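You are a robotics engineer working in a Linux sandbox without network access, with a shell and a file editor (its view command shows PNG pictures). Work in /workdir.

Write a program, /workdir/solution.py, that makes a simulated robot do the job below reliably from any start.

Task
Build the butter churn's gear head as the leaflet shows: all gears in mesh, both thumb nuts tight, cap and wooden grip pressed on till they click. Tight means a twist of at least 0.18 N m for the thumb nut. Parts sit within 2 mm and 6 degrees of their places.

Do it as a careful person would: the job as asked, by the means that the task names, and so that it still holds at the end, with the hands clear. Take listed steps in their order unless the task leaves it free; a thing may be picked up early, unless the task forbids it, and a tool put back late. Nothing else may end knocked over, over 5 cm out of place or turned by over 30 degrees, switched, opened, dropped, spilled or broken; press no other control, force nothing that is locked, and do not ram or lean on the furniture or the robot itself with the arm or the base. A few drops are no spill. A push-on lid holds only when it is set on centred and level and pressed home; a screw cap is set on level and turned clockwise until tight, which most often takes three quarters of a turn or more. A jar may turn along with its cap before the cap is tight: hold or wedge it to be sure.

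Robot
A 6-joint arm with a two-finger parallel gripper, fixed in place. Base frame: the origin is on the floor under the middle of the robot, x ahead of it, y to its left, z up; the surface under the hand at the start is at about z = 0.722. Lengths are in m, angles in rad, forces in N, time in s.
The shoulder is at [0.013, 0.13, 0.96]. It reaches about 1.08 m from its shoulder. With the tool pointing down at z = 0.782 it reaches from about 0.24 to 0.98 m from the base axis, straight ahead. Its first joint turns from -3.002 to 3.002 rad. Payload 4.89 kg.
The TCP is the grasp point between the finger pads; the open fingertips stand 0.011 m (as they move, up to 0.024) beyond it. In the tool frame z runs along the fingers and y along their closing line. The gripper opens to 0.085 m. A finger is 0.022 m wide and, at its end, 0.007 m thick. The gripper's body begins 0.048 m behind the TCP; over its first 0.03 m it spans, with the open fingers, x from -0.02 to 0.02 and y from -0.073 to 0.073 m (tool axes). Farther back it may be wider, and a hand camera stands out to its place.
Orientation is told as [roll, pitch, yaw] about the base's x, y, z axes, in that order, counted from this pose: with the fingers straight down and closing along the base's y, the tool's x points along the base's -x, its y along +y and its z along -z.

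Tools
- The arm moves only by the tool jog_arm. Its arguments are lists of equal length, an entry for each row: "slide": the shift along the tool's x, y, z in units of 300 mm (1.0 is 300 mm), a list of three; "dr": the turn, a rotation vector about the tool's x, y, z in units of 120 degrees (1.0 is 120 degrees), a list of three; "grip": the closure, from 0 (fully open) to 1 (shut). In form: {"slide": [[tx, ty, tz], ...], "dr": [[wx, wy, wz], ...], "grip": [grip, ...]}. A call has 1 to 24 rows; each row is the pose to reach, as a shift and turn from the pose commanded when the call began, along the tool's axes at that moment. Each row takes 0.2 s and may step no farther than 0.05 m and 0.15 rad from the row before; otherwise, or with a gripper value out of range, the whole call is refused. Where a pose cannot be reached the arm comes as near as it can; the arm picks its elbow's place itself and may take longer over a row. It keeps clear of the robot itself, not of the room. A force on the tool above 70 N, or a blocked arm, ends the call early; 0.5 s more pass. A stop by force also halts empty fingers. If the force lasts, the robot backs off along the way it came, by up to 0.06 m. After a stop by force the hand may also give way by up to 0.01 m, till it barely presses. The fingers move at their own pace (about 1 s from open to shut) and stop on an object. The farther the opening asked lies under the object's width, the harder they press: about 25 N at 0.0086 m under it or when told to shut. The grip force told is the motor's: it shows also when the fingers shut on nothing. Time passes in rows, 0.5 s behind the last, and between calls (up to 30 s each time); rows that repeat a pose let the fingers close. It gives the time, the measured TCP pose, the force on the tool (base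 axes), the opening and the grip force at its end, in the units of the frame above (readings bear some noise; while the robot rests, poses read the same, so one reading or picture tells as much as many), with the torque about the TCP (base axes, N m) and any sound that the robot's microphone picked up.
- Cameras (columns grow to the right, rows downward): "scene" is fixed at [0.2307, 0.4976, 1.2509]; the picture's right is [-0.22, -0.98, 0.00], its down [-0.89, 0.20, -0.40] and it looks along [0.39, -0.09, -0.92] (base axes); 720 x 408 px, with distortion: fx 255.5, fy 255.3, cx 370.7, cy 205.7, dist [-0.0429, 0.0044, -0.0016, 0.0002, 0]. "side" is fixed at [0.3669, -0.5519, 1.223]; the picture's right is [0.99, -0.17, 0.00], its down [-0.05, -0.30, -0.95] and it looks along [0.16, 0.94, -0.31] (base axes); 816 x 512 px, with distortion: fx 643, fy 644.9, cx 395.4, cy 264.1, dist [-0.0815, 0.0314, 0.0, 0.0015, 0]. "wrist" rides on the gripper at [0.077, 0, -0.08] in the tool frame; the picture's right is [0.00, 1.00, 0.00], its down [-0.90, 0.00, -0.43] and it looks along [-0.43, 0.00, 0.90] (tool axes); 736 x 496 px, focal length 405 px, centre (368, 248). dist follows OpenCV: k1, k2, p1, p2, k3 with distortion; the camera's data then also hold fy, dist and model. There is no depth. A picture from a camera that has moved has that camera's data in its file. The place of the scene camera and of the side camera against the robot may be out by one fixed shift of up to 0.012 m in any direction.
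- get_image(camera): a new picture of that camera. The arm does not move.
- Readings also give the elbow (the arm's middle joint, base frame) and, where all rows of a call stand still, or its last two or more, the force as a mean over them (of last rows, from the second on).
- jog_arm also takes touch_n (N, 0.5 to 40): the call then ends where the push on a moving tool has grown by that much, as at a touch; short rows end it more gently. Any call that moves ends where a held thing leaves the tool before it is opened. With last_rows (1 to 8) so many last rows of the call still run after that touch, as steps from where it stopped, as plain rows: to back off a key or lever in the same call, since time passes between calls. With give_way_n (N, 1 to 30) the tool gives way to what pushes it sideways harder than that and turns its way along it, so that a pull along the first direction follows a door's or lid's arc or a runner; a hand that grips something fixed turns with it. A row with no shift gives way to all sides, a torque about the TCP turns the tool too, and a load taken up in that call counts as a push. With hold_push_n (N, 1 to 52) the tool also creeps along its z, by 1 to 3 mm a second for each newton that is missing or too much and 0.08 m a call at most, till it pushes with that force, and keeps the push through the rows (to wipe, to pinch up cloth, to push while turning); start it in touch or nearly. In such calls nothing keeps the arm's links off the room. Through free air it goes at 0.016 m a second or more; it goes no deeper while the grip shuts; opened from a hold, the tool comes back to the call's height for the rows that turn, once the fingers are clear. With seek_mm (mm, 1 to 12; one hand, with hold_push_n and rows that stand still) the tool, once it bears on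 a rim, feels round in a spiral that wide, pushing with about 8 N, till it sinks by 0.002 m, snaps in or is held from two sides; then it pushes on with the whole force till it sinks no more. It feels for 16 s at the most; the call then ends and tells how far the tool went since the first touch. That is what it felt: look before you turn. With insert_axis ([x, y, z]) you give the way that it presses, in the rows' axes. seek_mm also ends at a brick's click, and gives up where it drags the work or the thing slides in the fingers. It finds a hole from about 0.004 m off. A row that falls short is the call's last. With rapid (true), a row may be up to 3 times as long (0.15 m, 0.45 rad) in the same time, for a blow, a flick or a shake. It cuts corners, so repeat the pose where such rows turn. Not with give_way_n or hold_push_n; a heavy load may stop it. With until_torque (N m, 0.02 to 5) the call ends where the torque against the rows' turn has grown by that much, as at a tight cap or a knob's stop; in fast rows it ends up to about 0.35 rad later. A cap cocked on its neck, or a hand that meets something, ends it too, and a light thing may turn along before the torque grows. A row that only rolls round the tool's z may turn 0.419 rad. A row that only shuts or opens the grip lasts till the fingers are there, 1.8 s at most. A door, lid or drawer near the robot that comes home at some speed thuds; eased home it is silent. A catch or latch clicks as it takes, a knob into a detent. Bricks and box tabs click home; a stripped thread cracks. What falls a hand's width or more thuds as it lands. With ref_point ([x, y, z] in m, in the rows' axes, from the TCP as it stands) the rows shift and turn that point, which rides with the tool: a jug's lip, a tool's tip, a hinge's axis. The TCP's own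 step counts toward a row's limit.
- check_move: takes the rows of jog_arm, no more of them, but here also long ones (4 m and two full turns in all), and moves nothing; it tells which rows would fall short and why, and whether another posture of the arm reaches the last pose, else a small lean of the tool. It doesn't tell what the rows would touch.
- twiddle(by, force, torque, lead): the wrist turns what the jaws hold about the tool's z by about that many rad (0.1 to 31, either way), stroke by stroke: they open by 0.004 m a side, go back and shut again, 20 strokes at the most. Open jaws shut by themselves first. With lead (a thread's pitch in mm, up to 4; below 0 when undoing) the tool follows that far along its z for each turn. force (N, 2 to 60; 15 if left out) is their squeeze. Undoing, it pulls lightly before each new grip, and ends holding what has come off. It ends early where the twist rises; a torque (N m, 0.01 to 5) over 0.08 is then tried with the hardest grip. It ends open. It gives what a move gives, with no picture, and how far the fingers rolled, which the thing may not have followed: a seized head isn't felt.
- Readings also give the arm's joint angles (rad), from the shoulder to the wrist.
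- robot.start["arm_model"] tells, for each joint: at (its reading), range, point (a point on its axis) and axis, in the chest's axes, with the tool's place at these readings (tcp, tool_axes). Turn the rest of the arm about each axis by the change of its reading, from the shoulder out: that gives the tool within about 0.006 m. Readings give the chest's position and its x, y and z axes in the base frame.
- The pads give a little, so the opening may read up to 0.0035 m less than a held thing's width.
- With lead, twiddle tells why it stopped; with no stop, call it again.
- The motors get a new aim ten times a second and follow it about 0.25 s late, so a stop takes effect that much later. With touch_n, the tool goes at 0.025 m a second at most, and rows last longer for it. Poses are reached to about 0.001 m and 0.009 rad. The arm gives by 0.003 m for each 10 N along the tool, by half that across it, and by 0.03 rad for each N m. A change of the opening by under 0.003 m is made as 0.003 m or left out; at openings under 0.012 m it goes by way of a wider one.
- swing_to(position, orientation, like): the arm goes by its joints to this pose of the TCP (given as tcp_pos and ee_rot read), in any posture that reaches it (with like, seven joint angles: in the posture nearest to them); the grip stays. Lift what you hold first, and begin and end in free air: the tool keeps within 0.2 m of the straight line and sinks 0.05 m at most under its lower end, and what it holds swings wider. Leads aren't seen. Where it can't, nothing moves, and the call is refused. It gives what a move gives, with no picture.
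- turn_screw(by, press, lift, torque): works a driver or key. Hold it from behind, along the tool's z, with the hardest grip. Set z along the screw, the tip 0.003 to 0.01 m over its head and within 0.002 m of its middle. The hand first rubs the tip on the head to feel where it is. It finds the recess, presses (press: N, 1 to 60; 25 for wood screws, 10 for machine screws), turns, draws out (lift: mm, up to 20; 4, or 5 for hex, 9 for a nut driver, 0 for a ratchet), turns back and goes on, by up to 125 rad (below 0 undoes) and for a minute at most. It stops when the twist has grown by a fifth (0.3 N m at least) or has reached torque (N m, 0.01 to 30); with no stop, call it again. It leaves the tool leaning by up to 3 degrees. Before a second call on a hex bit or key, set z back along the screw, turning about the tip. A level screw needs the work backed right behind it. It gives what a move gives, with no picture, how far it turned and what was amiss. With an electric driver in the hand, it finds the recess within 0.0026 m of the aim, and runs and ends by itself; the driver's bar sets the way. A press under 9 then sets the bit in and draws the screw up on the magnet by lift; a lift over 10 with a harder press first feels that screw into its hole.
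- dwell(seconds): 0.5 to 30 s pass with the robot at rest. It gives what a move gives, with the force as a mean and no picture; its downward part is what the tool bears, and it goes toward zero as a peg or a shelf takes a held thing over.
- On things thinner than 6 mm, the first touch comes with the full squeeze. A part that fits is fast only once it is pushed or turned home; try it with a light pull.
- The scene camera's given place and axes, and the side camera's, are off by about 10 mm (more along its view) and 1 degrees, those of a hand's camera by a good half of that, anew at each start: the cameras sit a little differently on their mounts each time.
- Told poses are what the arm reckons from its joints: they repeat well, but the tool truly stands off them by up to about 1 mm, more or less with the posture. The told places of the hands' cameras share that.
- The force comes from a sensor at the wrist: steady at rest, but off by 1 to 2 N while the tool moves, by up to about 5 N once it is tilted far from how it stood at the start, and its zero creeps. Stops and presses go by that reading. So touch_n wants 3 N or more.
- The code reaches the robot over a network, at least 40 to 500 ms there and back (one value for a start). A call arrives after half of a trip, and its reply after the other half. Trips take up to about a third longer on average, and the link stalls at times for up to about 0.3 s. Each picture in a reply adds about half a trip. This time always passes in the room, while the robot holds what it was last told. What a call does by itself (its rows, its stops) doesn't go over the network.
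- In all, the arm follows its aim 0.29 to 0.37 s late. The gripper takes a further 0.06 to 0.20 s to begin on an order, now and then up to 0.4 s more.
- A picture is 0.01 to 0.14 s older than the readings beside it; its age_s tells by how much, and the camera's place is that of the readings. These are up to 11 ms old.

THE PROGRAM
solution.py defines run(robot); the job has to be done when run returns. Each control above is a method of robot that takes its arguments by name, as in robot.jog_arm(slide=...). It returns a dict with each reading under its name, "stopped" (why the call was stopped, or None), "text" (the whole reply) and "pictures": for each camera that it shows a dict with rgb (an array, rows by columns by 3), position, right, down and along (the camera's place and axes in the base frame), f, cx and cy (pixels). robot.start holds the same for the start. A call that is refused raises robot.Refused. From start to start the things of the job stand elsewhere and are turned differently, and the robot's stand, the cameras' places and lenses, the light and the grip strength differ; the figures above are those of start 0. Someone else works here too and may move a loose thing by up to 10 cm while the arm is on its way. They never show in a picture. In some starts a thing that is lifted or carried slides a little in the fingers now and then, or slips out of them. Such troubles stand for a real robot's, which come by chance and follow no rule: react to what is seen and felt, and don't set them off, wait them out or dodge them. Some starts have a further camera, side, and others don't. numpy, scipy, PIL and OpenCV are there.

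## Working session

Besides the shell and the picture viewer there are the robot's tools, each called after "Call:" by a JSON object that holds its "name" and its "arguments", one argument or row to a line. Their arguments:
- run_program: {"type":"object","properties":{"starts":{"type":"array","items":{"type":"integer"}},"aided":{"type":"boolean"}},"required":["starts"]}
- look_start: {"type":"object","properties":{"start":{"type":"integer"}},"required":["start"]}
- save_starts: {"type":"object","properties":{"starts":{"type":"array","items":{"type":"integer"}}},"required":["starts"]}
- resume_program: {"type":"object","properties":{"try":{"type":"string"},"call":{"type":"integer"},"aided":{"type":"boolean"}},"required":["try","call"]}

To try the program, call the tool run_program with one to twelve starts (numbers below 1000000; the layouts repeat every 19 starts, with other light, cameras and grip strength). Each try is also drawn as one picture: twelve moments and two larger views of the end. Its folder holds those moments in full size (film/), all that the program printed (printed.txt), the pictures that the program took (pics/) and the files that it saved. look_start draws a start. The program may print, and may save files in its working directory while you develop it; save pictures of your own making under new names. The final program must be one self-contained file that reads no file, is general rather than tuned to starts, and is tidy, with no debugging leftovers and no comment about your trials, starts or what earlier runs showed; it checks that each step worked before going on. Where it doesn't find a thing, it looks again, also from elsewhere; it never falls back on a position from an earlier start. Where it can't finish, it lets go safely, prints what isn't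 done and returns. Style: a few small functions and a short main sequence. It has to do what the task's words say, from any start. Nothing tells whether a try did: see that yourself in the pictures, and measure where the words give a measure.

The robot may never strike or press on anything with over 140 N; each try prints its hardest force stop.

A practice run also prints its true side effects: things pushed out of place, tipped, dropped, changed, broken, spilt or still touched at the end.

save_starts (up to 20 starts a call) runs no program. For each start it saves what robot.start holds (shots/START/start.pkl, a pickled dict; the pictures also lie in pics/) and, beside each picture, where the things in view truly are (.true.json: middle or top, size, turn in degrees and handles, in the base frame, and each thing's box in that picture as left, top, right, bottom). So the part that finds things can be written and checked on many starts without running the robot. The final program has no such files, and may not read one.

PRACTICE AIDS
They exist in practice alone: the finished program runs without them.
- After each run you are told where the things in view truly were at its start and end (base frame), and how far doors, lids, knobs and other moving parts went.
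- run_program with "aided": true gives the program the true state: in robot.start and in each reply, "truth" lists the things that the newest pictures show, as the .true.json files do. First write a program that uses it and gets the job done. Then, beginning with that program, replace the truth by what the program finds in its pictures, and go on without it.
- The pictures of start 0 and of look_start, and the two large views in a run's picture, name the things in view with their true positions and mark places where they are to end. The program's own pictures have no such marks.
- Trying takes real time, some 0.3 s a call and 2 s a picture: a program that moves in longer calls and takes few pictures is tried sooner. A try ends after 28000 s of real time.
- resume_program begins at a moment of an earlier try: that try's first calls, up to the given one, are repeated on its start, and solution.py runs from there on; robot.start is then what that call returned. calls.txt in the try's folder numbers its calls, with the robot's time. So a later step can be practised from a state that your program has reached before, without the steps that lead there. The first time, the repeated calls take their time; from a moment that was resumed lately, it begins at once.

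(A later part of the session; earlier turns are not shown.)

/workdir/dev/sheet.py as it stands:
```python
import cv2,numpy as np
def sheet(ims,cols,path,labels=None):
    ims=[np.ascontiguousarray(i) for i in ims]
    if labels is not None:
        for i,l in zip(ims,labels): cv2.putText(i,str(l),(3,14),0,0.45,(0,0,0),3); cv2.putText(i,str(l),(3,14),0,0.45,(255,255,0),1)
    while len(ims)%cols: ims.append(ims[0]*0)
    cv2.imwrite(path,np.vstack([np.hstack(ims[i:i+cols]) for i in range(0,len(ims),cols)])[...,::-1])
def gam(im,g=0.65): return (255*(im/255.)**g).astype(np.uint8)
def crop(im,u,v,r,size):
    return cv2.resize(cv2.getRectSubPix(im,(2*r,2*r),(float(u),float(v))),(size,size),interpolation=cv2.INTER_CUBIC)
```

```bash
cd /workdir; cat src/h_work.py; cat dev/log.py dev/hooks.py
```

```text
# ---------------------------------------------------------------- handling a part

def reach_for(bench, part, tool, views=()):
    """Brings the open fingers round the part, after a last look at it. Returns the hold."""
    arm, kind, hold = bench.arm, part.kind, inv(part.pose) @ tool
    bench.travel(backed(tool, 60))
    arm.set_opening(max(kind.width + 11, 50))
    view = bench.look()
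    shifted = Thing(kind, part.pose)
    if slide(shifted, [view], grid(span(8, 0.5), span(8, 0.5), [0])) < 0.55 * sure_support(kind):
        raise Trouble(f"the {kind.name} is not where it was")
    if np.linalg.norm(shifted.middle - part.middle) > 2.5:
        part.pose, views = shifted.pose, ()
    refine([part], [view, *views], [[2, 2, 0.7, 0.01, 0.01, 0.02]], (2, 1.5))
    refine([part], [view], [[1, 1, 0.1, 0.002, 0.002, 0.01]], (2, 1.5))
    arm.set_opening(kind.width + 11)
    tool = part.pose @ hold
    arm.go(backed(tool, 30))
    if not arm.move(tool, step=5, touch_n=6):
        short = between(arm.pose, tool)[2]
        arm.move(backed(arm.pose, 1.2 if short < 3 else 40))
        if short >= 3:
            raise Trouble(f"the fingers met something beside the {kind.name}")
    return hold


def take(bench, part, tool, views=()):
    """Grips the loose part and lifts it."""
    arm, hold = bench.arm, reach_for(bench, part, tool, views)
    arm.set_opening(0)
    if abs(arm.opening - part.kind.width + 0.5) > 3:
        let_go(bench, max(arm.opening, part.kind.width))
        raise Trouble(f"the fingers missed the {part.kind.name}")
    bench.parts.remove(part)
    bench.held = Thing(part.kind, frame(between(arm.pose, part.pose @ hold)[:3] * (1, 0, 1)) @ inv(hold), True)
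    bench.taken_from = part.pose
    arm.go(frame(20 * Z) @ arm.aim, frame(60 * Z) @ arm.aim, step=15)


def let_go(bench, width):
    """Opens the fingers a little and draws them back."""
    arm, bench.held = bench.arm, None
    arm.set_opening(width + 10)
    arm.move(backed(arm.aim, 25), backed(arm.aim, 60), step=15)


def measure_hold(bench, view):
    """Finds how the held part sits in the fingers now, as it may have slid or turned between them."""
    held = bench.held
    if bench.arm.opening < EMPTY:
        raise Trouble(f"the {held.kind.name} has slipped out")
    slid, pivot = Thing(held.kind, held.pose, True), inv(held.pose) @ frame(Z * (finger_length(held.kind.width) - 9))
    slide(slid, [view], grid(span(9, 0.6), [0], span(9, 0.6)), [pivot @ spin(angle, Y) @ inv(pivot) for angle in span(0.3, 0.04)])
    doubt = np.array([1, 1, 1, 0.02, 0.02, 0.01 + 0.1 * (held.kind.teeth > 0)])
    refine([held], [view], [doubt])
    refine([slid], [view], [3 * doubt], (3, 2, 2, 1.5, 1.5, 1.5))
    if support(slid, [view]) > support(held, [view]) + 0.07:
        held.pose = slid.pose


def set_down(bench, pose):
    """Lays the held part down in that pose."""
    arm, held = bench.arm, bench.held
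    bench.travel(frame(45 * Z) @ pose @ inv(held.pose))
    measure_hold(bench, bench.look())
    arm.go(frame(15 * Z) @ pose @ inv(held.pose))
    arm.move(pose @ inv(held.pose), step=1.5, touch_n=5)
    bench.parts.append(bench.settle(held.moved(arm.pose)))
    let_go(bench, held.kind.width)


def resting_goals(bench, part):
    """Poses in which the part may be let go on a free patch of the board, each with a cost."""
    kind, taken = part.kind, bench.scene(part).skin
    points = apply(bench.board.pose, grid(span(330, 30), np.arange(-210, -20, 30), [9]))
    free = cdist(points[:, :2], taken[taken[:, 2] > points[0, 2] + 5, :2]).min(1)
    spot = frame(points[np.argmax(np.minimum(free, 90 + kind.size[0] / 2) - 0.1 * abs(np.hypot(*points.T[:2]) - 620))])
    poses = [(abs(tilt), bench.settle(Thing(kind, spot @ spin(yaw) @ spin(tilt, Y) @ frame(-kind.middle))).pose)
             for tilt, yaw in grid([0] if kind.ways == 2 else (0, np.pi / 2, -np.pi / 2), circle(12))]
    return [(2 * tilt + 0.3 * drop, frame(drop * Z) @ pose) for tilt, pose in poses for drop in (0, 4)]


def rearrange(bench, part, views):
    """Moves a part that cannot be put on its pin in one go to where it lies better."""
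    grasp = plan(bench, part, resting_goals(bench, part))
    if not grasp:
        raise Trouble(f"the {part.kind.name} cannot be gripped as it lies")
    goal = grasp[1] @ inv(grasp[0]) @ part.pose
    take(bench, part, grasp[0], views)
    set_down(bench, goal)


def recover(bench, step=None):
    """Rises clear of what went wrong, finds the case anew and frees the hand."""
    arm, bench.detour = bench.arm, next(bench.detours)
    carried = bench.held and bench.held.moved(arm.pose)
    arm.rise(TABLE + 220)
    if carried and arm.opening < EMPTY:
        bench.held = None
        bench.parts.append(bench.settle(carried))
    refind_case(bench)
    if bench.held:
        set_down(bench, bench.taken_from)


# ---------------------------------------------------------------- the steps

@dataclass(eq=False)
class Step:
    kind: Kind
    x: float              # along the case
    z: float              # above its plate
    rest: float = 0       # how far above its seat the part rests till it is screwed or pressed home
    fastened: bool = False

    def seat(self, bench):
        """The part's place, counted from the case."""
        if self.kind is GRIP:
            return fitted_pose(bench, CRANK) @ GRIP_ON_CRANK
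        return frame((self.x, 0, PLATE + self.z))

    @property
    def lead(self):
        """How far above its seat the part meets the top of its pin."""
        return 23.3 if self.kind is GRIP else PIN_TOPS[AXLE if self.kind is BRIDGE else self.x] - PLATE - self.z


def fitted_pose(bench, kind):
    return next(part.pose for part in bench.fitted.values() if part.kind is kind)


def seat_goals(bench, step):
    """Poses in which the part may be let go on its pin, each with a cost."""
    seat, turns = bench.case.pose @ step.seat(bench), circle({0: 24, 2: 1, 4: 4}[step.kind.ways])
    if step.kind is CRANK:
        turns = [wrap(heading_of(fitted_pose(bench, DRIVE)[:3, 0]), np.pi / 2)]
    drops = [drop for drop in (0, 4, 8) if drop == 0 or step.kind in TUBES and drop < step.lead - 5]
    return [(0.12 * drop + 0.3 * abs(np.sin(angle)) * (step.kind is not GRIP), seat @ frame(Z * (step.rest + drop)) @ spin(angle))
            for drop in drops for angle in turns]


def thread_on(bench, step, goal):
    """Slides the held part down its pin to the goal, which counts from the case, and lets go."""
    arm, held, seat = bench.arm, bench.held, step.seat(bench)
    lead = step.lead - apply(inv(seat), apply(goal, held.kind.shape.skin))[:, 2].min()

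    def tool(height, twist=0.0):
        return bench.case.pose @ seat @ frame(Z * height, turn(Z * twist)) @ inv(seat) @ goal @ inv(held.pose)

    def height():
        return (arm.pose - tool(0))[:3, 3] @ (bench.case.pose @ seat)[:3, 2]

    hides_pins = step.kind is BRIDGE
    for gap, aside in (45, 45 * hides_pins), (9, 0):
        bench.travel(tool(lead + gap) @ frame(aside * Y))
        view = bench.look()
        measure_hold(bench, view)
        if not measure_case(bench, [view], [held]) and (aside or not hides_pins):
            raise Trouble("the case is not where it was")
    arm.latched = step.fastened = False
    arm.go(tool(lead + 4))
    for _ in range(4):
        if arm.move(tool(0), step=1.5, touch_n=7) or height() < 2 or arm.opening < EMPTY:
            break
        now = height()
        if now < lead - 4 and (step.kind.teeth or step.kind is CRANK):
            arm.follow([tool(now, twist) for twist in (0.05, 0.1, 0.15, 0.2, 0.1, 0, -0.1, -0.2, -0.1, 0)])
        else:
            down = arm.aim[:3, :3].T @ -(bench.case.pose @ seat)[:3, 2]
            arm.follow([arm.aim] * 4, hold_push_n=9, seek_mm=4, insert_axis=down.tolist())
    if height() > lead - 4:
        raise Trouble(f"the {step.kind.name} does not find its pin")
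    bench.fitted[step] = held.moved(inv(bench.case.pose) @ arm.pose)
    let_go(bench, step.kind.width)


def fit(bench, step):
    """Fetches the part, from its pin if it is stuck there, and puts it on its pin."""
    for _ in range(4):
        if step in bench.fitted:
            bench.parts.append(bench.fitted.pop(step).moved(bench.case.pose))
            part, views = bench.parts[-1], ()
            bench.rebuild()
        else:
            part, views = locate(bench, step.kind)
        grasp = plan(bench, part, seat_goals(bench, step), 1.15)
        if grasp:
            goal = inv(bench.case.pose) @ grasp[1] @ inv(grasp[0]) @ part.pose
            take(bench, part, grasp[0], views)
            return thread_on(bench, step, goal)
        rearrange(bench, part, views)


def match_on_pin(bench, step, views, others):
    """The best backed pose of the step's part anywhere along its pin."""
    kind, part = step.kind, Thing(step.kind, bench.case.pose @ step.seat(bench))
    turns = [spin(yaw) @ spin(droop, Y) for yaw, droop in grid(span(0.9, 0.025), (0, 0.09, 0.15))] if kind is CRANK else phases(kind)
    slide(part, views, grid(span(1, 1), span(1, 1), np.arange(-1, step.lead)) @ part.pose[:3, :3].T, turns, others)
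    refine([part], views, [[1, 1, 2, 0.05, 0.05, 0.05 if kind.ways or kind.teeth else 1e-4]], (3, 2, 1.5, 1.5), others)
    return part


def follow_train(bench, views, others):
    """Measures anew how the fitted gears and the crank are turned."""
    for step, part in bench.fitted.items():
        seen = part.moved(bench.case.pose)
        if step.kind.teeth:
            slide(seen, views, np.zeros((1, 3)), phases(step.kind), others)
            refine([seen], views, [[1e-3] * 5 + [0.03]], (1.5,), others)
        elif step.kind is CRANK:
            seen = match_on_pin(bench, step, views, others)
        part.pose = inv(bench.case.pose) @ seen.pose
    bench.rebuild()


def inspect(bench, step):
    """Looks at the step's pin and notes how the part sits on it, if it is there."""
    expected = Thing(step.kind, bench.case.pose @ step.seat(bench))
    bench.arm.set_opening(WIDE_OPEN)
    views = two_views(bench, expected.middle, pitch=-0.35)
    others = [bench.fitted.pop(step).moved(bench.case.pose)] if step in bench.fitted else []
    bench.rebuild()
    if not measure_case(bench, views, others):
        raise Trouble("the case is not where it was")
    follow_train(bench, views, others)
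    part = match_on_pin(bench, step, views, [bench.case])
    if support(part, views, others=[bench.case]) > 0.65 * sure_support(step.kind) and has_colour(part, views):
        bench.parts = [other for other in bench.parts if other.kind is not step.kind
                       or np.linalg.norm((other.middle - part.middle)[:2]) > 15]
        bench.fitted[step] = part.moved(inv(bench.case.pose))
        bench.rebuild()


def straddle(bench, part, sinking=0):
    """Brings the open fingers round a part that is on its pin, with room for them to sink."""
    grasp = plan(bench, part, [(0, frame(-sinking * Z) @ pose) for pose in alike(part)], 0.01)
    if not grasp:
        raise Trouble(f"there is no room for the fingers at the {part.kind.name}")
    return reach_for(bench, part, grasp[0])


def tighten(bench, step):
    """Turns the thumb nut down till the wrist feels the torque."""
    arm, nut = bench.arm, bench.fitted[step]
    straddle(bench, nut.moved(bench.case.pose), (nut.pose - step.seat(bench))[2, 3])
    for _ in range(8):
        arm.read(arm.robot.twiddle(by=12.5, lead=1.0, torque=TIGHT, force=15))
        arm.aim = arm.pose
        step.fastened = "rose to the torque" in (arm.reply["stopped"] or "")
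        if step.fastened:
            break
    let_go(bench, NUT.width)


def press(bench, step):
    """Pushes the part home with the shut fingertips, harder and harder till it clicks."""
    arm, top = bench.arm, bench.case.pose @ bench.fitted[step].pose @ frame(Z * step.kind.size[2])
    options = [(abs(np.sin(angle)), top @ spin(angle)) for angle in circle(24)]
    _, tool = easiest(ranked(options, frame(Z * (finger_length(0) + 4), DOWN)), hand_shape(0), bench.scene())
    if tool is None:
        raise Trouble(f"there is no room to press the {step.kind.name}")
    arm.set_opening(0)
    bench.travel(backed(tool, 8))
    arm.move(backed(tool, -step.lead), step=1.5, touch_n=5)
    for force in (12, 20, 28, 36, 44, 52):
        arm.follow([arm.aim] * 8, hold_push_n=force)
        if arm.latched:
            break
    arm.move(backed(arm.aim, 15), backed(arm.aim, 50), step=5)
    step.fastened = arm.latched


def true_up(bench, step):
    """Lifts the crank level and turns it till it points along the bridge."""
    arm, crank = bench.arm, bench.fitted[step].moved(bench.case.pose)
    hold = straddle(bench, crank)
    change = between(crank.pose, bench.case.pose @ step.seat(bench))
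    arm.set_opening(0)
    arm.follow([nudge(crank.pose, k * change) @ hold for k in np.r_[np.linspace(0, 1, 14), 1]])
    let_go(bench, CRANK.width)


def remedy(bench, step):
    """What has still to be done at the step, if anything."""
    if step not in bench.fitted:
        return fit
    _, _, height, _, droop, yaw = between(step.seat(bench), bench.fitted[step].pose)
    if height > step.rest + (5 if step.kind is CRANK else 2.5 if step.rest else 1.8):
        return fit
    if step.kind is CRANK and (height > 2.3 or droop > 0.102 or abs(yaw) > 0.05):
        return true_up
    if step.kind is NUT and (height > 1.8 or not step.fastened):
        return tighten
    return press if step.rest and not step.fastened else None


def install(bench, step, action):
    """Begins with the action and works at the step till the pictures show that it is done."""
    for _ in range(12):
        try:
            if action:
                action(bench, step)
            inspect(bench, step)
            action = remedy(bench, step)
        except Trouble as trouble:
            print(f"Trying again: {trouble}.")
            action = recover
        if not action:
            return
    raise Trouble(f"the {step.kind.name} is not in its place")


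TIGHT = 0.25
EMPTY = 5


def run(robot):
    bench = Bench(Arm(robot))
    crank = Step(CRANK, AXLE, 55)
    steps = [Step(BUSH, AXLE, 0), Step(PINION, PIN_4, 0), Step(PINION, PIN_5, 0), Step(DOUBLE, PIN_3, 0),
             Step(DRIVE, AXLE, 11), Step(PILLAR, STUD_A, 0), Step(PILLAR, STUD_B, 0), Step(COLLAR, PIN_4, 17),
             Step(COLLAR, PIN_5, 17), Step(BRIDGE, 0, 32), Step(NUT, STUD_A, 38, 6), Step(NUT, STUD_B, 38, 6),
             crank, Step(GRIP, AXLE + CRANK_ARM, 66.7, 1), crank, Step(CAP, AXLE, 69.8, 0.8), crank]
    try:
        find_case(bench, find_board(bench))
        for step in steps:
            install(bench, step, None if step is crank else fit)
    except Trouble as trouble:
        print(f"Not done: {trouble}.")
    bench.arm.rise(TABLE + 300)

# ======== dev log
def log(*a):
    with open('log.txt','a') as f: f.write('%6.1f '%STATE.get('t',0)+' '.join(str(x) for x in a).replace('np.float64','')+'\n')
def _tr(kind,c):
    m=[t for t in STATE.get('truth') or [] if t['name']==kind.name]
    if not m: return ''
    t=min(m,key=lambda t:np.linalg.norm(1000*np.array(t['centre'])-c)); return 'ERR %s truetilt %d yaw %d'%(np.round(c-1000*np.array(t['centre']),1),t['tilt'],t['yaw'])
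def _desc(th,tool=None):
    p=th.pose_at(tool); c=apply(p,th.kind.middle); return '%s %s tilt %.1f yaw %.0f %s'%(th.kind.name,np.round(c,1),np.degrees(angle_between(p[:3,2],Z)),np.degrees(heading_of(p[:3,0])),_tr(th.kind,c))
def _call(): return STATE['n']+STATE.get('calls',0)
_read=Arm.read
def _read2(self,r):
    _read(self,r); STATE['t']=r['time']; STATE['n']=STATE.get('n',-1)+1
    if r.get('stopped') or r.get('heard'): log('   STOP call',_call(),(r['stopped'] or '')[:100],'HEARD '+r['heard'] if r.get('heard') else '','p',self.pose[:3,3],'F',np.array(r['ft_force']),'w %.1f'%self.opening)
Arm.read=_read2
def _wrap(name,after,before=None):
    f=globals()[name]
    def g(*a,**k):
        st=before(*a,**k) if before else None
        try: r=f(*a,**k)
        except Trouble as e:
            if not getattr(e,'seen',0): log('TROUBLE in',name,e,'call',_call(),'shot',len(SHOTS)); e.seen=1
            raise
        after(st,r,*a,**k); return r
    g.__name__=name; globals()[name]=g
_deg=np.array([1,1,1,57.3,57.3,57.3])
def _store(bench,step,action=None):
    _pk.dump(dict(board=bench.board.pose,case=bench.case.pose,cam=bench.arm.camera.pose,told=bench.arm.camera.told,parts=[(p.kind.name,p.pose) for p in bench.parts],fitted=[(p.kind.name,p.pose) for p in bench.fitted.values()],xs=[s.x for s in bench.fitted],aim=bench.arm.aim,closure=bench.arm.closure,grey=bench.grey),open('state_%d.pkl'%_call(),'wb'))
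    log('=====',step.kind.name,step.x,'call',_call(),'shot',len(SHOTS),'cpu %.0f'%_time.process_time())
_wrap('install',lambda *a:save_shots(),_store)
_wrap('find_case',lambda st,r,b,v:log('case',_desc(b.case),between(b.arm.camera.told,b.arm.camera.pose)*_deg))
_wrap('survey',lambda st,r,b,*a:log('survey shot',len(SHOTS)))
_wrap('scan',lambda st,r,b,*a:log('scan missing',[k.name for k in st] if len(st)<15 else 'all','->',[k.name for k in b.missing()]) if len(st)<15 or b.missing() else None,lambda b,*a:b.missing())
_wrap('locate',lambda st,r,b,k:log('located',_desc(r[0]),'s %.2f'%support(*r)[0],'shot',len(SHOTS)))
_wrap('plan',lambda st,r,b,part,*a:log('plan',r and [round(np.degrees(angle_between(t[:3,2],-Z))) for t in r],r and 'tip %s'%apply(inv(part.pose)@r[0],Z*finger_length(part.kind.width))))
_wrap('reach_for',lambda st,r,b,part,*a:log('reached',between(st,part.pose)*_deg,_desc(part)),lambda b,part,*a:part.pose)
_wrap('take',lambda st,r,b,*a:log('took w %.1f'%b.arm.opening,'F',np.array(b.arm.reply['ft_force'])))
def _hold(st,r,b,v):
    sups=STATE['sups'][-2:]; log(' hold'+(' SLID' if sups[0]>sups[1]+.07 else ''),between(st,b.held.pose)*_deg,'s %.2f/%.2f'%(sups[1],sups[0]),_desc(b.held,v.tool),'shot',len(SHOTS))
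_wrap('measure_hold',_hold,lambda b,v:b.held.pose)
_wrap('measure_case',lambda st,r,b,*a:log(' case',between(st,b.case.pose)*_deg,'s %.2f'%STATE['sups'][-1],_tr(CASE,apply(b.case.pose,CASE.middle))),lambda b,*a:b.case.pose)
_wrap('refind_case',lambda st,r,b,*a:log('REFIND case',between(st,b.case.pose)*_deg,'s',np.array(STATE['sups'][-3:]),_tr(CASE,apply(b.case.pose,CASE.middle)),'shot',len(SHOTS)),lambda b,*a:b.case.pose)
_wrap('let_go',lambda *a:None,lambda b,w:log('let go F',np.array(b.arm.reply['ft_force']),'p',b.arm.pose[:3,3]))
_wrap('inspect',lambda st,r,b,step:log('inspect',*((between(step.seat(b),b.fitted[step].pose)*_deg,_desc(b.fitted[step].moved(b.case.pose))) if step in b.fitted else ('NONE',)),'s %.2f'%STATE['sups'][-1],'shot',len(SHOTS)))
_wrap('remedy',lambda st,r,b,step:r and log('remedy',r.__name__,'call',_call()))
for _n in ('rearrange','set_down','true_up'): _wrap(_n,lambda *a:None,lambda *a,_n=_n:log(_n.upper()))
for _n in ('thread_on','tighten','press','fit','recover'): _wrap(_n,lambda *a:None)
_support=support
def support(*a,**k):
    r=_support(*a,**k); STATE['sups']=STATE.get('sups',[])[-5:]+[r[0]]; return r
_run=run
def run(robot):
    t0=_time.time()
    try: _run(robot)
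    finally: save_shots(); log('end real %.0f cpu %.0f'%(_time.time()-t0,_time.process_time()))


# ======== dev hooks
import pickle as _pk, time as _time
np.set_printoptions(precision=2,suppress=True,linewidth=200)
SHOTS=[]; STATE={}
_look=Arm.look
def _look2(self):
    reply=self.robot.get_image(camera="wrist"); STATE['truth']=reply.get('truth'); STATE['calls']=STATE.get('calls',0)+1
    v=View(reply["pictures"]["wrist"]["rgb"], self.camera, self.pose, self.opening)
    SHOTS.append(dict(rgb=cv2.imencode('.png',v.rgb)[1],tool=v.tool,opening=v.opening,cam=self.camera.pose.copy(),told=self.camera.told,truth=reply.get('truth'),t=self.reply['time'],tag=STATE.get('tag')))
    return v
Arm.look=_look2
def save_shots(): _pk.dump(SHOTS,open('shots.pkl','wb'))
def tell(arm,label):
    r=arm.reply; print('%6.1f'%r['time'],label,'p',arm.pose[:3,3],'F',arm.force,'M',np.array(r['moment']),'w %.1f'%arm.opening,'g',r['grasp_force'],'|',(r['stopped'] or '')[:60],{k:v for k,v in r.items() if k not in ('stopped','text','time','tcp_pos','ee_rot','ft_force','moment','gripper_width','grasp_force','joint angles','elbow',"joints allow a turn about the tool's z of",'pictures','truth','chest position','chest axes') and not k.startswith('stopped in')} or '')
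KINDS={k.name:k for k in (CASE,BUSH,COLLAR,PILLAR,PINION,DOUBLE,DRIVE,BRIDGE,NUT,CRANK,CAP,GRIP)}
def true_things(start):
    import glob,json
    th={}
    for f in glob.glob(f'/workdir/shots/{start%19}/pics/*.true.json'):
        for t in json.load(open(f))['things']: th[(t['name'],tuple(t['centre']))]=t
    return [from_truth(th[k]) for k in sorted(th)]
def from_truth(t):
    k=KINDS[t['name']]; R=turn(Z*np.radians(t['yaw']))
    if t['tilt']>3: R=(R@turn(-Y*np.radians(t['tilt'])) if t['tilt']>60 else turn(unit(np.array([1.,-1,0]))*np.radians(t['tilt']))@R)
    mid=(k.shape.skin.min(0)+k.shape.skin.max(0))/2
    return Thing(k,frame(1000*np.array(t['centre'])-R@mid,R))
```

```bash
cd /workdir; for s in 60 61 66; do echo "#### $s"; awk '/===== drive/{f=1} f' runs/022_start$s/log.txt | head -40 | cut -c1-220; done
```

```text
#### 60
 350.2 ===== drive gear -52.9 call 156 shot 50 cpu 65
 359.5 located drive gear [445.7 452.8 760.1] tilt 0.2 yaw 32 ERR [ 0.7 -0.2  0.1] truetilt 0 yaw 32 s 0.58 shot 52
 359.5 plan [0, 0] tip [-0.   0.  45.5]
 373.2 reached [-0.04  0.21  0.06  0.01 -0.07 -0.05] drive gear [445.5 452.9 760.2] tilt 0.2 yaw 32 ERR [ 0.5 -0.1  0.2] truetilt 0 yaw 32
 377.0 took w 14.8 F [ 0.   0.4 -2.9]
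 380.9  hold [-0.62 -0.11 -0.24 -0.24  0.61  0.12] s 0.63/0.63 drive gear [593.4 458.7 903.4] tilt 0.3 yaw -45 ERR [0.4 0.7 0.4] truetilt 0 yaw -45 shot 54
 380.9  case [0. 0. 0. 0. 0. 0.] s 0.07 ERR [0.4 0.6 0.4] truetilt 0 yaw -45
 380.9 TROUBLE in thread_on the case is not where it was call 171 shot 54
 391.7 REFIND case [ 0.22  0.13 -0.24 -0.07  0.06 -0.04] s [0.09 0.09 0.06] ERR [0.8 0.6 0.1] truetilt 0 yaw -45 shot 56
 391.7 SET_DOWN
 401.2  hold SLID [-1.92 -0.09 -3.12 -0.11  2.   -0.16] s 0.17/0.61 drive gear [444.2 453.5 799.9] tilt 1.4 yaw 32 ERR [ 0.2  0.5 -0.1] truetilt 1 yaw 32 shot 57
 406.9    STOP call 180 stopped in row 12: the force on the tool changed by as much as was asked; the commanded pose now lie  p [444.5 453.2 803.7] F [-0.1  0.4 -1.5] w 14.8
 406.9 let go F [-0.1  0.4 -1.5] p [444.5 453.2 803.7]
 419.9  case [-0.28 -0.26  0.21 -0.02 -0.04 -0.07] s 0.56 ERR [0.4 0.6 0.3] truetilt 0 yaw -45
 419.9 inspect NONE s 0.03 shot 59
 419.9 remedy fit call 187
 429.8 located drive gear [445.6 453.5 760.1] tilt 0.2 yaw 32 ERR [0.6 0.5 0.1] truetilt 0 yaw 32 s 0.56 shot 61
 429.8 plan [0, 0] tip [ 0.  -0.  45.5]
 442.7 reached [ 0.12  0.29 -0.1   0.03 -0.1   0.08] drive gear [445.5 453.7 760. ] tilt 0.3 yaw 32 ERR [0.5 0.7 0. ] truetilt 0 yaw 32
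 446.5 took w 14.8 F [ 0.   0.8 -3.2]
 450.4  hold [ 0.   -0.07  0.34 -0.2   0.23 -0.08] s 0.61/0.61 drive gear [595.7 458.1 904.4] tilt 0.4 yaw -45 ERR [-0.3  1.1  0.4] truetilt 0 yaw -45 shot 63
 450.4  case [0. 0. 0. 0. 0. 0.] s 0.06 ERR [0.4 0.6 0.3] truetilt 0 yaw -45
 450.4 TROUBLE in thread_on the case is not where it was call 202 shot 63
 459.8 REFIND case [  0.74  -2.19  -1.     0.42  -0.27 178.56] s [0.05 0.05 0.07] ERR [-0.6 -1.7 -0.7] truetilt 0 yaw -45 shot 65
 459.8 SET_DOWN
 468.2  hold [ 0.07  0.09 -0.05  0.12 -0.19 -0.07] s 0.61/0.61 drive gear [445.1 454.  804.8] tilt 0.4 yaw 32 ERR [0.1 0.  0.8] truetilt 0 yaw 32 shot 66
 473.4 let go F [-0.8  1.1 -1. ] p [446.2 453.8 801.8]
 486.8  case [0. 0. 0. 0. 0. 0.] s 0.02 ERR [-0.6 -1.7 -0.7] truetilt 0 yaw -45
 486.8 TROUBLE in inspect the case is not where it was call 218 shot 68
 497.0 REFIND case [  -0.22   -2.61    0.07   -0.71    0.14 -178.66] s [0.12 0.4  0.13] ERR [ 1.2  0.2 -0.6] truetilt 0 yaw -45 shot 70
 510.7  case [-0.93 -0.44  0.87  0.02  0.1   0.17] s 0.52 ERR [0.3 0.5 0.3] truetilt 0 yaw -45
 510.7 inspect NONE s 0.02 shot 72
 510.7 remedy fit call 228
 520.5 located drive gear [446.5 453.6 760. ] tilt 0.2 yaw 32 ERR [0.5 0.6 0. ] truetilt 0 yaw 32 s 0.58 shot 74
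 520.5 plan [0, 0] tip [-0.   0.  45.5]
 534.8 reached [-0.2   0.06  0.19 -0.11 -0.14 -0.05] drive gear [446.2 453.5 760.2] tilt 0.3 yaw 32 ERR [0.2 0.5 0.2] truetilt 0 yaw 32
 538.8 took w 14.8 F [-0.5  0.8 -3.2]
 542.7  hold [-0.27 -0.12 -0.07 -0.27  0.28 -0.07] s 0.62/0.62 drive gear [595.5 458.2 903.8] tilt 0.4 yaw -45 ERR [0.5 0.2 0.8] truetilt 0 yaw -45 shot 76
 542.7  case [0. 0. 0. 0. 0. 0.] s 0.07 ERR [0.3 0.5 0.3] truetilt 0 yaw -45
 542.7 TROUBLE in thread_on the case is not where it was call 243 shot 76
#### 61
 320.6 ===== drive gear -52.9 call 156 shot 50 cpu 71
 329.8 located drive gear [307.1 699.6 759.1] tilt 0.1 yaw 90 ERR [ 0.1 -0.4 -0.9] truetilt 0 yaw 180 s 0.62 shot 52
 329.8 plan [0, 0] tip [-0.   0.  45.5]
 342.8 reached [-0.   -0.31 -0.07 -0.04  0.02 -0.12] drive gear [307.4 699.6 759. ] tilt 0.1 yaw 90 ERR [ 0.4 -0.4 -1. ] truetilt 0 yaw 180
 346.2 took w 14.7 F [ 0.1 -0.1 -2.9]
 351.6  hold [-0.15  0.13  0.08  0.09 -0.02 -0.03] s 0.62/0.62 drive gear [606.9 521.5 902.6] tilt 0.4 yaw -52 ERR [-0.1 -0.5 -0.4] truetilt 1 yaw 38 shot 54
 351.6  case [0. 0. 0. 0. 0. 0.] s 0.14 ERR [-0.  -0.4 -0.7] truetilt 0 yaw -52
 351.6 TROUBLE in thread_on the case is not where it was call 171 shot 54
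 361.4 REFIND case [ 0.89 -5.27  2.57  0.11  0.1   3.14] s [0.1  0.1  0.05] ERR [-3.6 -4.5  1.9] truetilt 0 yaw -52 shot 56
 361.4 SET_DOWN
 370.8  hold [ 0.02 -0.02 -0.   -0.15  0.06 -0.03] s 0.57/0.57 drive gear [306.1 699.6 802.5] tilt 0.1 yaw 90 ERR [ 0.1 -0.4 -0.5] truetilt 0 yaw -180 shot 57
 375.9    STOP call 180 stopped in row 12: the force on the tool changed by as much as was asked; the commanded pose now lie  p [306.1 699.  799.8] F [-0.1 -0.4 -1.9] w 14.7
 375.9 let go F [-0.1 -0.4 -1.9] p [306.1 699.  799.8]
 389.2  case [0. 0. 0. 0. 0. 0.] s 0.08 ERR [-3.6 -4.5  1.9] truetilt 0 yaw -52
 389.2 TROUBLE in inspect the case is not where it was call 187 shot 59
 399.3 REFIND case [-0.66  5.12 -2.54 -0.04 -0.08 -3.13] s [0.46 0.46 0.14] ERR [-0.2 -0.5 -0.6] truetilt 0 yaw -52 shot 61
 412.1  case [ 0.31  0.19  0.08 -0.01 -0.   -0.02] s 0.59 ERR [ 0.1 -0.6 -0.6] truetilt 0 yaw -52
 412.1 inspect NONE s 0.03 shot 63
 412.1 remedy fit call 197
 421.8 located drive gear [306.3 699.6 759.1] tilt 0.0 yaw 0 ERR [ 0.3 -0.4 -0.9] truetilt 0 yaw -180 s 0.64 shot 65
 421.8 plan [0, 0] tip [-0.  -0.  45.5]
 433.1 reached [ 0.03 -0.2  -0.    0.04 -0.04 -0.08] drive gear [306.4 699.4 759.1] tilt 0.0 yaw 0 ERR [ 0.4 -0.6 -0.9] truetilt 0 yaw -180
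 436.5 took w 14.7 F [-0.1 -0.1 -2.9]
 441.8  hold [ 0.2  -0.39  0.32 -0.35 -0.12  0.15] s 0.62/0.61 drive gear [607.6 521.4 903.8] tilt 0.2 yaw -142 ERR [-0.4 -0.6 -0.2] truetilt 0 yaw 38 shot 67
 441.8  case [0. 0. 0. 0. 0. 0.] s 0.14 ERR [ 0.1 -0.6 -0.6] truetilt 0 yaw -52
 441.8 TROUBLE in thread_on the case is not where it was call 212 shot 67
 450.9 REFIND case [-0.17 -0.48  0.51 -0.07  0.02  0.14] s [0.08 0.08 0.06] ERR [-0.3 -0.8 -0. ] truetilt 0 yaw -52 shot 69
 450.9 SET_DOWN
 459.8  hold [-0.03  0.03  0.04  0.23 -0.21 -0.18] s 0.57/0.57 drive gear [305.9 699.5 804. ] tilt 0.6 yaw 0 ERR [-0.1 -0.5  0. ] truetilt 0 yaw -180 shot 70
 464.4 let go F [ 0.  -0.4 -2.2] p [306.5 700.4 801.1]
 477.7  case [-0.01  0.58 -0.61  0.03 -0.02 -0.11] s 0.58 ERR [ 0.1 -0.4 -0.7] truetilt 0 yaw -52
 477.7 inspect NONE s 0.06 shot 72
 477.7 remedy fit call 228
 487.5 located drive gear [306.4 700.5 758.9] tilt 0.1 yaw 0 ERR [ 0.4 -0.5 -1.1] truetilt 0 yaw -180 s 0.63 shot 74
 487.5 plan [0, 0] tip [ 0.   0.  45.5]
 499.5 reached [-0.03 -0.02 -0.01 -0.   -0.01 -0.09] drive gear [306.3 700.5 758.9] tilt 0.1 yaw 0 ERR [ 0.3 -0.5 -1.1] truetilt 0 yaw -180
 502.9 took w 14.7 F [ 0.2 -0.2 -3.4]
 508.3  hold [ 0.18 -0.42  0.39 -0.09 -0.39 -0.1 ] s 0.62/0.62 drive gear [607.2 522.  903.4] tilt 0.4 yaw -142 ERR [ 0.2  0.  -0.6] truetilt 0 yaw 38 shot 76
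 508.3  case [0. 0. 0. 0. 0. 0.] s 0.18 ERR [ 0.1 -0.4 -0.7] truetilt 0 yaw -52
 508.3 TROUBLE in thread_on the case is not where it was call 243 shot 76
#### 66
 349.8 ===== drive gear -52.9 call 156 shot 50 cpu 79
 360.3 located drive gear [238.1 558.  754.1] tilt 15.7 yaw -133 ERR [-0.9 -1.  -2.9] truetilt 11 yaw 163 s 0.34 shot 52
 360.3 plan [16, 0] tip [-0.  -0.  45.5]
 374.0 reached [-0.09  0.16  0.08 -0.19 -0.18 -0.09] drive gear [238.4 558.  754.3] tilt 15.5 yaw -133 ERR [-0.6 -1.  -2.7] truetilt 11 yaw 163
 375.9 let go F [-1.5 -1.4  0.8] p [231.1 550.4 795.5]
 379.7 TROUBLE in take the fingers missed the drive gear call 170 shot 53
 391.2 REFIND case [ 0.12  0.09  0.58  0.08  0.05 -0.2 ] s [0.44 0.44 0.17] ERR [-0.5  0.5  0.6] truetilt 0 yaw -45 shot 55
 405.9  case [ 0.04  0.04 -0.81 -0.03 -0.05  0.08] s 0.57 ERR [-0.5  0.5 -0.2] truetilt 0 yaw -45
 405.9 inspect NONE s 0.03 shot 57
 405.9 remedy fit call 180
 416.8 located drive gear [238.5 557.7 755.2] tilt 15.7 yaw -106 ERR [-0.5 -0.3 -1.8] truetilt 11 yaw 162 s 0.34 shot 59
 416.8 plan [16, 0] tip [ 0.   0.  45.5]
 430.3 reached [ 0.2   0.01 -0.07 -0.21 -0.12 -0.55] drive gear [238.6 557.6 755.1] tilt 15.5 yaw -106 ERR [-0.4 -0.4 -1.9] truetilt 11 yaw 162
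 434.1 took w 15.1 F [-1.1 -0.9 -3.5]
 439.6  hold SLID [ 1.51 -0.69  2.14 -0.82 -4.63  0.04] s 0.47/0.62 drive gear [570.1 475.5 906.3] tilt 4.6 yaw 135 ERR [-0.9  0.5  0.3] truetilt 5 yaw 45 shot 61
 439.6  case [0. 0. 0. 0. 0. 0.] s 0.05 ERR [-0.5  0.5 -0.2] truetilt 0 yaw -45
 439.6 TROUBLE in thread_on the case is not where it was call 195 shot 61
 449.0 REFIND case [ -5.33  -9.51   1.41   0.02   0.13 175.53] s [0.04 0.04 0.05] ERR [-10.9  -2.3   1.2] truetilt 0 yaw -45 shot 63
 449.0 SET_DOWN
 458.1  hold [-0.13  0.09 -0.19  0.12  0.15 -0.09] s 0.57/0.57 drive gear [239.3 558.5 800.1] tilt 15.3 yaw -107 ERR [-0.7 -0.5  0.1] truetilt 15 yaw 162 shot 64
 463.0    STOP call 204 stopped in row 11: the force on the tool changed by as much as was asked; the commanded pose now lie  p [231.5 547.5 797.7] F [-0.5 -1.3 -2.1] w 14.8
 463.0 let go F [-0.5 -1.3 -2.1] p [231.5 547.5 797.7]
 477.8  case [0. 0. 0. 0. 0. 0.] s 0.03 ERR [-10.9  -2.3   1.2] truetilt 0 yaw -45
 477.8 TROUBLE in inspect the case is not where it was call 211 shot 66
 488.1 REFIND case [  -4.     -9.92   -1.19    0.02    0.09 -175.57] s [0.13 0.43 0.13] ERR [-0.7  1.1  0. ] truetilt 0 yaw -45 shot 68
 502.2  case [ 0.24 -0.22 -0.07  0.09  0.01  0.1 ] s 0.56 ERR [-0.7  0.7 -0.1] truetilt 0 yaw -45
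 502.2 inspect NONE s 0.05 shot 70
 502.2 remedy fit call 221
 513.0 located drive gear [239.6 557.5 756.4] tilt 15.6 yaw -122 ERR [-0.4 -1.5 -0.6] truetilt 11 yaw 162 s 0.35 shot 72
 513.0 plan [16, 0] tip [ 0.   0.  45.5]
 527.1 reached [ 0.12 -0.06 -0.02 -0.13 -0.29  0.27] drive gear [239.6 557.5 756.4] tilt 15.3 yaw -121 ERR [-0.4 -1.5 -0.6] truetilt 11 yaw 162
 531.1 took w 15.1 F [-0.7 -1.1 -3.3]
 536.1  hold SLID [ 1.19 -0.13  0.94 -0.22 -4.57 -0.41] s 0.48/0.62 drive gear [568.8 475.6 904.7] tilt 4.7 yaw 134 ERR [-0.2 -0.4 -0.3] truetilt 5 yaw 44 shot 74
 536.1  case [0. 0. 0. 0. 0. 0.] s 0.07 ERR [-0.7  0.7 -0.1] truetilt 0 yaw -45
 536.1 TROUBLE in thread_on the case is not where it was call 236 shot 74
 547.0 REFIND case [-0.14 -3.52 -0.27  0.05 -0.14  2.18] s [0.08 0.08 0.05] ERR [-3.5 -1.7 -0.3] truetilt 0 yaw -45 shot 76
 547.0 SET_DOWN
 556.8  hold [-0.09  0.08 -0.14  0.15  0.07  0.  ] s 0.53/0.53 drive gear [238.4 557.5 801.3] tilt 15.5 yaw -121 ERR [-0.6 -0.5  0.3] truetilt 15 yaw 148 shot 77
 562.0    STOP call 245 stopped in row 12: the force on the tool changed by as much as was asked; the commanded pose now lie  p [229.3 545.6 798.6] F [-0.6 -1.4 -2.1] w 14.8
 562.0 let go F [-0.6 -1.4 -2.1] p [229.3 545.6 798.6]
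```

```bash
cd /workdir; cat dev/sh.py; cat dev/lib.py; ./py dev/sh.py 022_start60 0.7 53 54 55 56
```

```text
# dev/sh.py RUN scale shot...   (shot numbers as in the log, 1-based)
import lib
from lib import *
import sys
S=shots(sys.argv[1]); k=float(sys.argv[2]); n=[int(a) for a in sys.argv[3:]]
sheet([small(gam(cv2.imdecode(S[i-1]['rgb'],1),.8),k) for i in n],max(1,int(2.05/k)),'/workdir/pics/t.png',n)
"""all src + hooks as a module"""
import glob,os
exec(compile(''.join(open(f).read() for f in sorted(glob.glob('/workdir/src/[a-z]_*.py')))+open('/workdir/dev/hooks.py').read(),'/workdir/lib_all.py','exec'))
open('/workdir/lib_all.py','w').write(''.join(open(f).read() for f in sorted(glob.glob('/workdir/src/[a-z]_*.py')))+open('/workdir/dev/hooks.py').read())
from sheet import *
def draw(view,things,im=None,k=1,col=(0,255,0),others=()):
    im=cv2.resize(gam(view.rgb,.8),None,fx=k,fy=k,interpolation=cv2.INTER_CUBIC) if im is None else im
    for t in things:
        for p in view.edges(t,others)[1]:
            u,v=np.round((p+.5)*k-.5).astype(int); im[v,u]=col
    return im
import pickle
def shots(run):
    return pickle.load(open(glob.glob(f'/workdir/runs/{run}/shots.pkl')[0],'rb'))
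def mkcam(s,pose=None):
    cam=Camera.__new__(Camera); cam.pose,cam.told,cam.focal,cam.centre=s['cam'] if pose is None else pose,s['told'],404.6,np.array([368,248.]); return cam
def mk(s,cam=None): return View(cv2.imdecode(s['rgb'],1),cam or mkcam(s),s['tool'],s['opening'])
class FakeArm: opening=85; 
def bench_of(run):
    S=shots(run); b,c,cam=pickle.load(open(glob.glob(f'/workdir/runs/{run}/state.pkl')[0],'rb'))[:3]
    arm=Arm.__new__(Arm); arm.camera=mkcam(S[0],cam); arm.opening=85; bench=Bench(arm); bench.board,bench.case=Thing(BOARD,b),Thing(CASE,c)
    def view(s):
        return bench.prepare(mk(s,arm.camera))
    return bench,S,view
def small(im,k=.5): return cv2.resize(im,None,fx=k,fy=k,interpolation=cv2.INTER_AREA)[::-1,::-1]
def shade(v,im): im=im.copy(); im[v.ignored>0]=(im[v.ignored>0]*.6+np.array([0,0,70])).astype(np.uint8); return im
def bench_at(run,call):
    S=shots(run); st=pickle.load(open(f'/workdir/runs/{run}/state_{call}.pkl','rb'))
    arm=Arm.__new__(Arm); arm.camera=mkcam(S[-1],st['cam']); arm.opening=85; arm.aim=arm.pose=st['aim']; bench=Bench(arm); bench.board,bench.case=Thing(BOARD,st['board']),Thing(CASE,st['case'])
    bench.parts=[Thing(KINDS[n],p) for n,p in st['parts']]; bench.fitted={Step(KINDS[n],0,0):Thing(KINDS[n],p) for k,(n,p) in enumerate(st["fitted"])}; bench.rebuild(); bench.grey=st['grey']
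    return bench,S,lambda i:bench.prepare(mk(S[i-1],arm.camera))
```

View /workdir/pics/t.png

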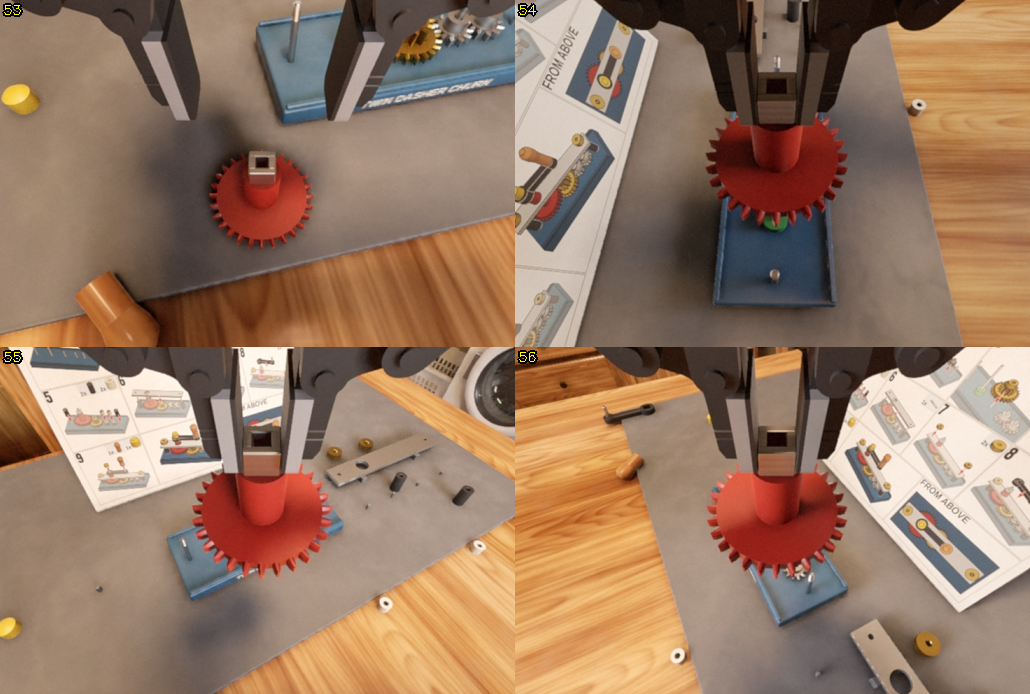

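```bash
cd /workdir; for s in 70; do echo "#### $s"; awk '/===== drive/{f=1} f' runs/022_start$s/log.txt | head -60 | cut -c1-200; done
```

```text
#### 70
 388.1 ===== drive gear -52.9 call 157 shot 50 cpu 64
 400.2 located drive gear [187.5 737.5 759.6] tilt 0.0 yaw 12 ERR [ 0.5  0.5 -0.4] truetilt 0 yaw 102 s 0.63 shot 52
 400.2 plan [0, 0] tip [ 0.  -0.  45.5]
 415.4 reached [-0.   -0.1   0.02 -0.05  0.02  0.05] drive gear [187.5 737.5 759.6] tilt 0.1 yaw 12 ERR [ 0.5  0.5 -0.4] truetilt 0 yaw 102
 419.9 took w 14.7 F [-0.2 -0.2 -3.8]
 424.8  hold [-0.17 -0.19 -0.16 -0.32 -0.12 -0.2 ] s 0.64/0.65 drive gear [647.  430.1 903.8] tilt 0.5 yaw -45 ERR [ 0.   0.1 -0.2] truetilt 0 yaw 45 shot 54
 424.8  case [ 0.07 -0.12  0.18 -0.01 -0.01 -0.05] s 0.50 ERR [-0.1 -0.1  0.1] truetilt 0 yaw -135
 427.7  hold [ 0.01  0.08 -0.08  0.31 -0.03 -0.04] s 0.66/0.67 drive gear [647.1 430.  867.5] tilt 0.2 yaw -45 ERR [ 0.1 -0.  -0.5] truetilt 0 yaw 45 shot 55
 427.7  case [-0.3  -0.1   0.2   0.02 -0.01  0.12] s 0.56 ERR [0.1 0.2 0.3] truetilt 0 yaw -135
 441.4    STOP call 177 stopped in row 21: the force on the tool changed by as much as was asked; the commanded pose now lie  p [646.2 429.8 844.7] F [-0.5  0.3 -2.7] w 14.7
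 446.2    STOP call 179 stopped in row 4: the force on the tool changed by as much as was asked; the commanded pose now lies  p [646.2 429.8 844.5] F [-0.1  0.4 -2.5] w 14.7
 451.3    STOP call 181 stopped in row 5: the force on the tool changed by as much as was asked; the commanded pose now lies  p [646.2 429.9 844.5] F [-0.2  0.9 -3.4] w 14.7
 456.4    STOP call 183 stopped in row 5: the force on the tool changed by as much as was asked; the commanded pose now lies  p [646.  429.8 844.6] F [-0.5  0.9 -2.9] w 14.7
 459.4 let go F [-2.   3.5 -3.3] p [646.2 429.6 844.9]
 474.6  case [ 0.32  0.07 -0.29 -0.   -0.02  0.01] s 0.58 ERR [-0.1 -0.   0. ] truetilt 0 yaw -135
 474.6 inspect [ 0.39  0.06 10.53 -0.34 -0.65  0.07] drive gear [646.5 430.1 802.4] tilt 0.8 yaw -135 ERR [-0.5  0.1  0.4] truetilt 1 yaw 45 s 0.62 shot 57
 474.6 remedy fit call 191
 474.6 plan [1, 0] tip [-0.   0.  45.5]
 489.0 reached [ 0.17  0.01  0.41  0.05 -0.22 -0.04] drive gear [646.5 430.1 802.8] tilt 1.0 yaw -135 ERR [-0.5  0.1  0.8] truetilt 1 yaw 45
 493.1 took w 14.7 F [-0.4  0.1 -3.5]
 495.2  hold [-0.71 -0.14 -0.37  0.14  0.36 -0.21] s 0.62/0.65 drive gear [647.3 429.2 903.7] tilt 0.3 yaw -135 ERR [0.3 0.2 0.7] truetilt 0 yaw 45 shot 59
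 495.2  case [ 0.17  0.26  0.17 -0.    0.   -0.05] s 0.48 ERR [-0.  -0.3  0.2] truetilt 0 yaw -135
 498.2  hold [-0.14 -0.01 -0.2  -0.    0.12  0.  ] s 0.65/0.65 drive gear [647.1 428.7 868.1] tilt 0.3 yaw -135 ERR [ 0.1 -0.3  0.1] truetilt 0 yaw 45 shot 60
 498.2  case [-0.03 -0.01  0.2   0.   -0.03 -0.05] s 0.55 ERR [ 0.  -0.3  0.4] truetilt 0 yaw -135
 510.4    STOP call 206 stopped in row 13: the force on the tool changed by as much as was asked; the commanded pose now lie  p [646.1 428.9 854.9] F [-1.   0.8 -2.8] w 14.7
 516.7    STOP call 208 stopped in row 11: the force on the tool changed by as much as was asked; the commanded pose now lie  p [645.9 429.2 845.6] F [-0.1  0.9 -2.8] w 14.7
 521.8    STOP call 210 stopped in row 5: the force on the tool changed by as much as was asked; the commanded pose now lies  p [645.9 429.1 845.1] F [ 0.4  2.7 -2.8] w 14.7
 526.7    STOP call 212 stopped in row 4: the force on the tool changed by as much as was asked; the commanded pose now lies  p [645.8 429.  845.3] F [ 0.9  4.2 -2.8] w 14.7
 529.9 let go F [-0.7  4.2 -2.9] p [645.9 429.  845.4]
 545.3  case [ 0.05 -0.04 -0.41  0.01  0.    0.03] s 0.55 ERR [-0.1 -0.3 -0. ] truetilt 0 yaw -135
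 545.3 inspect [ 0.18  0.17 10.42 -0.16 -0.45  0.48] drive gear [646.7 429.9 802.2] tilt 0.6 yaw -135 ERR [-0.3 -0.1  0.2] truetilt 1 yaw 45 s 0.63 shot 62
 545.3 remedy fit call 220
 545.3 plan [1, 0] tip [-0.  -0.  45.5]
 559.3 reached [ 0.15 -0.02  0.42  0.12 -0.27 -0.03] drive gear [646.6 429.9 802.6] tilt 0.8 yaw -135 ERR [-0.4 -0.1  0.6] truetilt 1 yaw 45
 563.6 took w 14.7 F [ 0.   0.2 -3.5]
 565.6  hold [-0.95 -0.31 -0.34 -0.02  0.6  -0.13] s 0.63/0.65 drive gear [647.  429.2 903.6] tilt 0.2 yaw -135 ERR [-0.   0.2  0.6] truetilt 0 yaw 45 shot 64
 565.6  case [ 0.26 -0.29  0.07  0.01  0.01  0.03] s 0.49 ERR [-0.5 -0.3  0. ] truetilt 0 yaw -135
 568.6  hold [-0.08  0.01 -0.09  0.01  0.03 -0.02] s 0.64/0.65 drive gear [646.2 428.7 868.1] tilt 0.4 yaw -135 ERR [0.2 0.7 0.1] truetilt 0 yaw 45 shot 65
 568.6  case [-0.01  0.11  0.09 -0.    0.   -0.02] s 0.48 ERR [-0.4 -0.3  0.1] truetilt 0 yaw -135
 581.0    STOP call 235 stopped in row 16: the force on the tool changed by as much as was asked; the commanded pose now lie  p [646.  429.  849.3] F [ 2.1  4.6 -4.1] w 14.7
 586.6    STOP call 237 stopped in row 8: the force on the tool changed by as much as was asked; the commanded pose now lies  p [645.8 428.8 845.2] F [ 1.5  4.1 -3.4] w 14.7
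 591.6    STOP call 239 stopped in row 5: the force on the tool changed by as much as was asked; the commanded pose now lies  p [646.2 429.2 844.7] F [ 1.1  3.6 -2.9] w 14.7
 596.5    STOP call 241 stopped in row 4: the force on the tool changed by as much as was asked; the commanded pose now lies  p [646.  429.1 844.7] F [ 1.1  3.9 -3.1] w 14.7
 599.6 let go F [ 5.3  5.6 -2.9] p [646.  429.  844.9]
 615.1  case [ 0.04  0.51 -0.55  0.01  0.    0.06] s 0.54 ERR [-0.1  0.3 -0.4] truetilt 0 yaw -135
 615.1 inspect [ 0.09  0.28 10.45 -0.07 -0.56  0.2 ] drive gear [646.8 429.5 801.8] tilt 0.6 yaw -135 ERR [-0.2 -0.5 -0.2] truetilt 1 yaw 45 s 0.64 shot 67
 615.1 remedy fit call 249
 615.1 plan [1, 0] tip [-0.  -0.  45.5]
 629.6 reached [ 0.17 -0.49  0.38 -0.17 -0.16  0.07] drive gear [646.4 429.8 802.2] tilt 0.8 yaw -135 ERR [-0.6 -0.2  0.2] truetilt 1 yaw 45
 633.9 took w 14.7 F [ 0.   0.4 -4.2]
 635.9  hold [-0.73  0.06 -0.15  0.32  0.38 -0.19] s 0.64/0.66 drive gear [645.  429.9 903.4] tilt 0.6 yaw -135 ERR [ 0.  -0.1 -0.6] truetilt 0 yaw 45 shot 69
 635.9  case [ 0.32 -0.39  0.25  0.01  0.01  0.03] s 0.48 ERR [-0.6  0.3 -0.2] truetilt 0 yaw -135
 638.8  hold [-0.02  0.02  0.06  0.05  0.03 -0.06] s 0.66/0.66 drive gear [644.2 428.6 868.3] tilt 0.3 yaw -135 ERR [0.2 0.6 0.3] truetilt 0 yaw 45 shot 70
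 638.8  case [-0.44  0.25  0.12 -0.01 -0.01  0.05] s 0.49 ERR [-0.1  0.5 -0.1] truetilt 0 yaw -135
 650.7    STOP call 264 stopped in row 13: the force on the tool changed by as much as was asked; the commanded pose now lie  p [644.8 428.1 857.1] F [ 1.7  2.9 -3.7] w 14.7
 657.1    STOP call 266 stopped in row 12: the force on the tool changed by as much as was asked; the commanded pose now lie  p [645.5 428.  845.8] F [ 2.6  3.8 -4.6] w 14.7
 662.1    STOP call 268 stopped in row 5: the force on the tool changed by as much as was asked; the commanded pose now lies  p [645.2 427.8 845.3] F [ 2.7  2.5 -4.5] w 14.7
 667.0    STOP call 270 stopped in row 5: the force on the tool changed by as much as was asked; the commanded pose now lies  p [644.9 428.3 845.2] F [ 0.4  0.7 -3.8] w 14.7
 670.1 let go F [ 4.   2.5 -3.8] p [644.8 428.1 845.7]
 685.7  case [ 0.4  -0.04 -0.14  0.04  0.01 -0.06] s 0.57 ERR [-0.4  0.2 -0.2] truetilt 0 yaw -135
```

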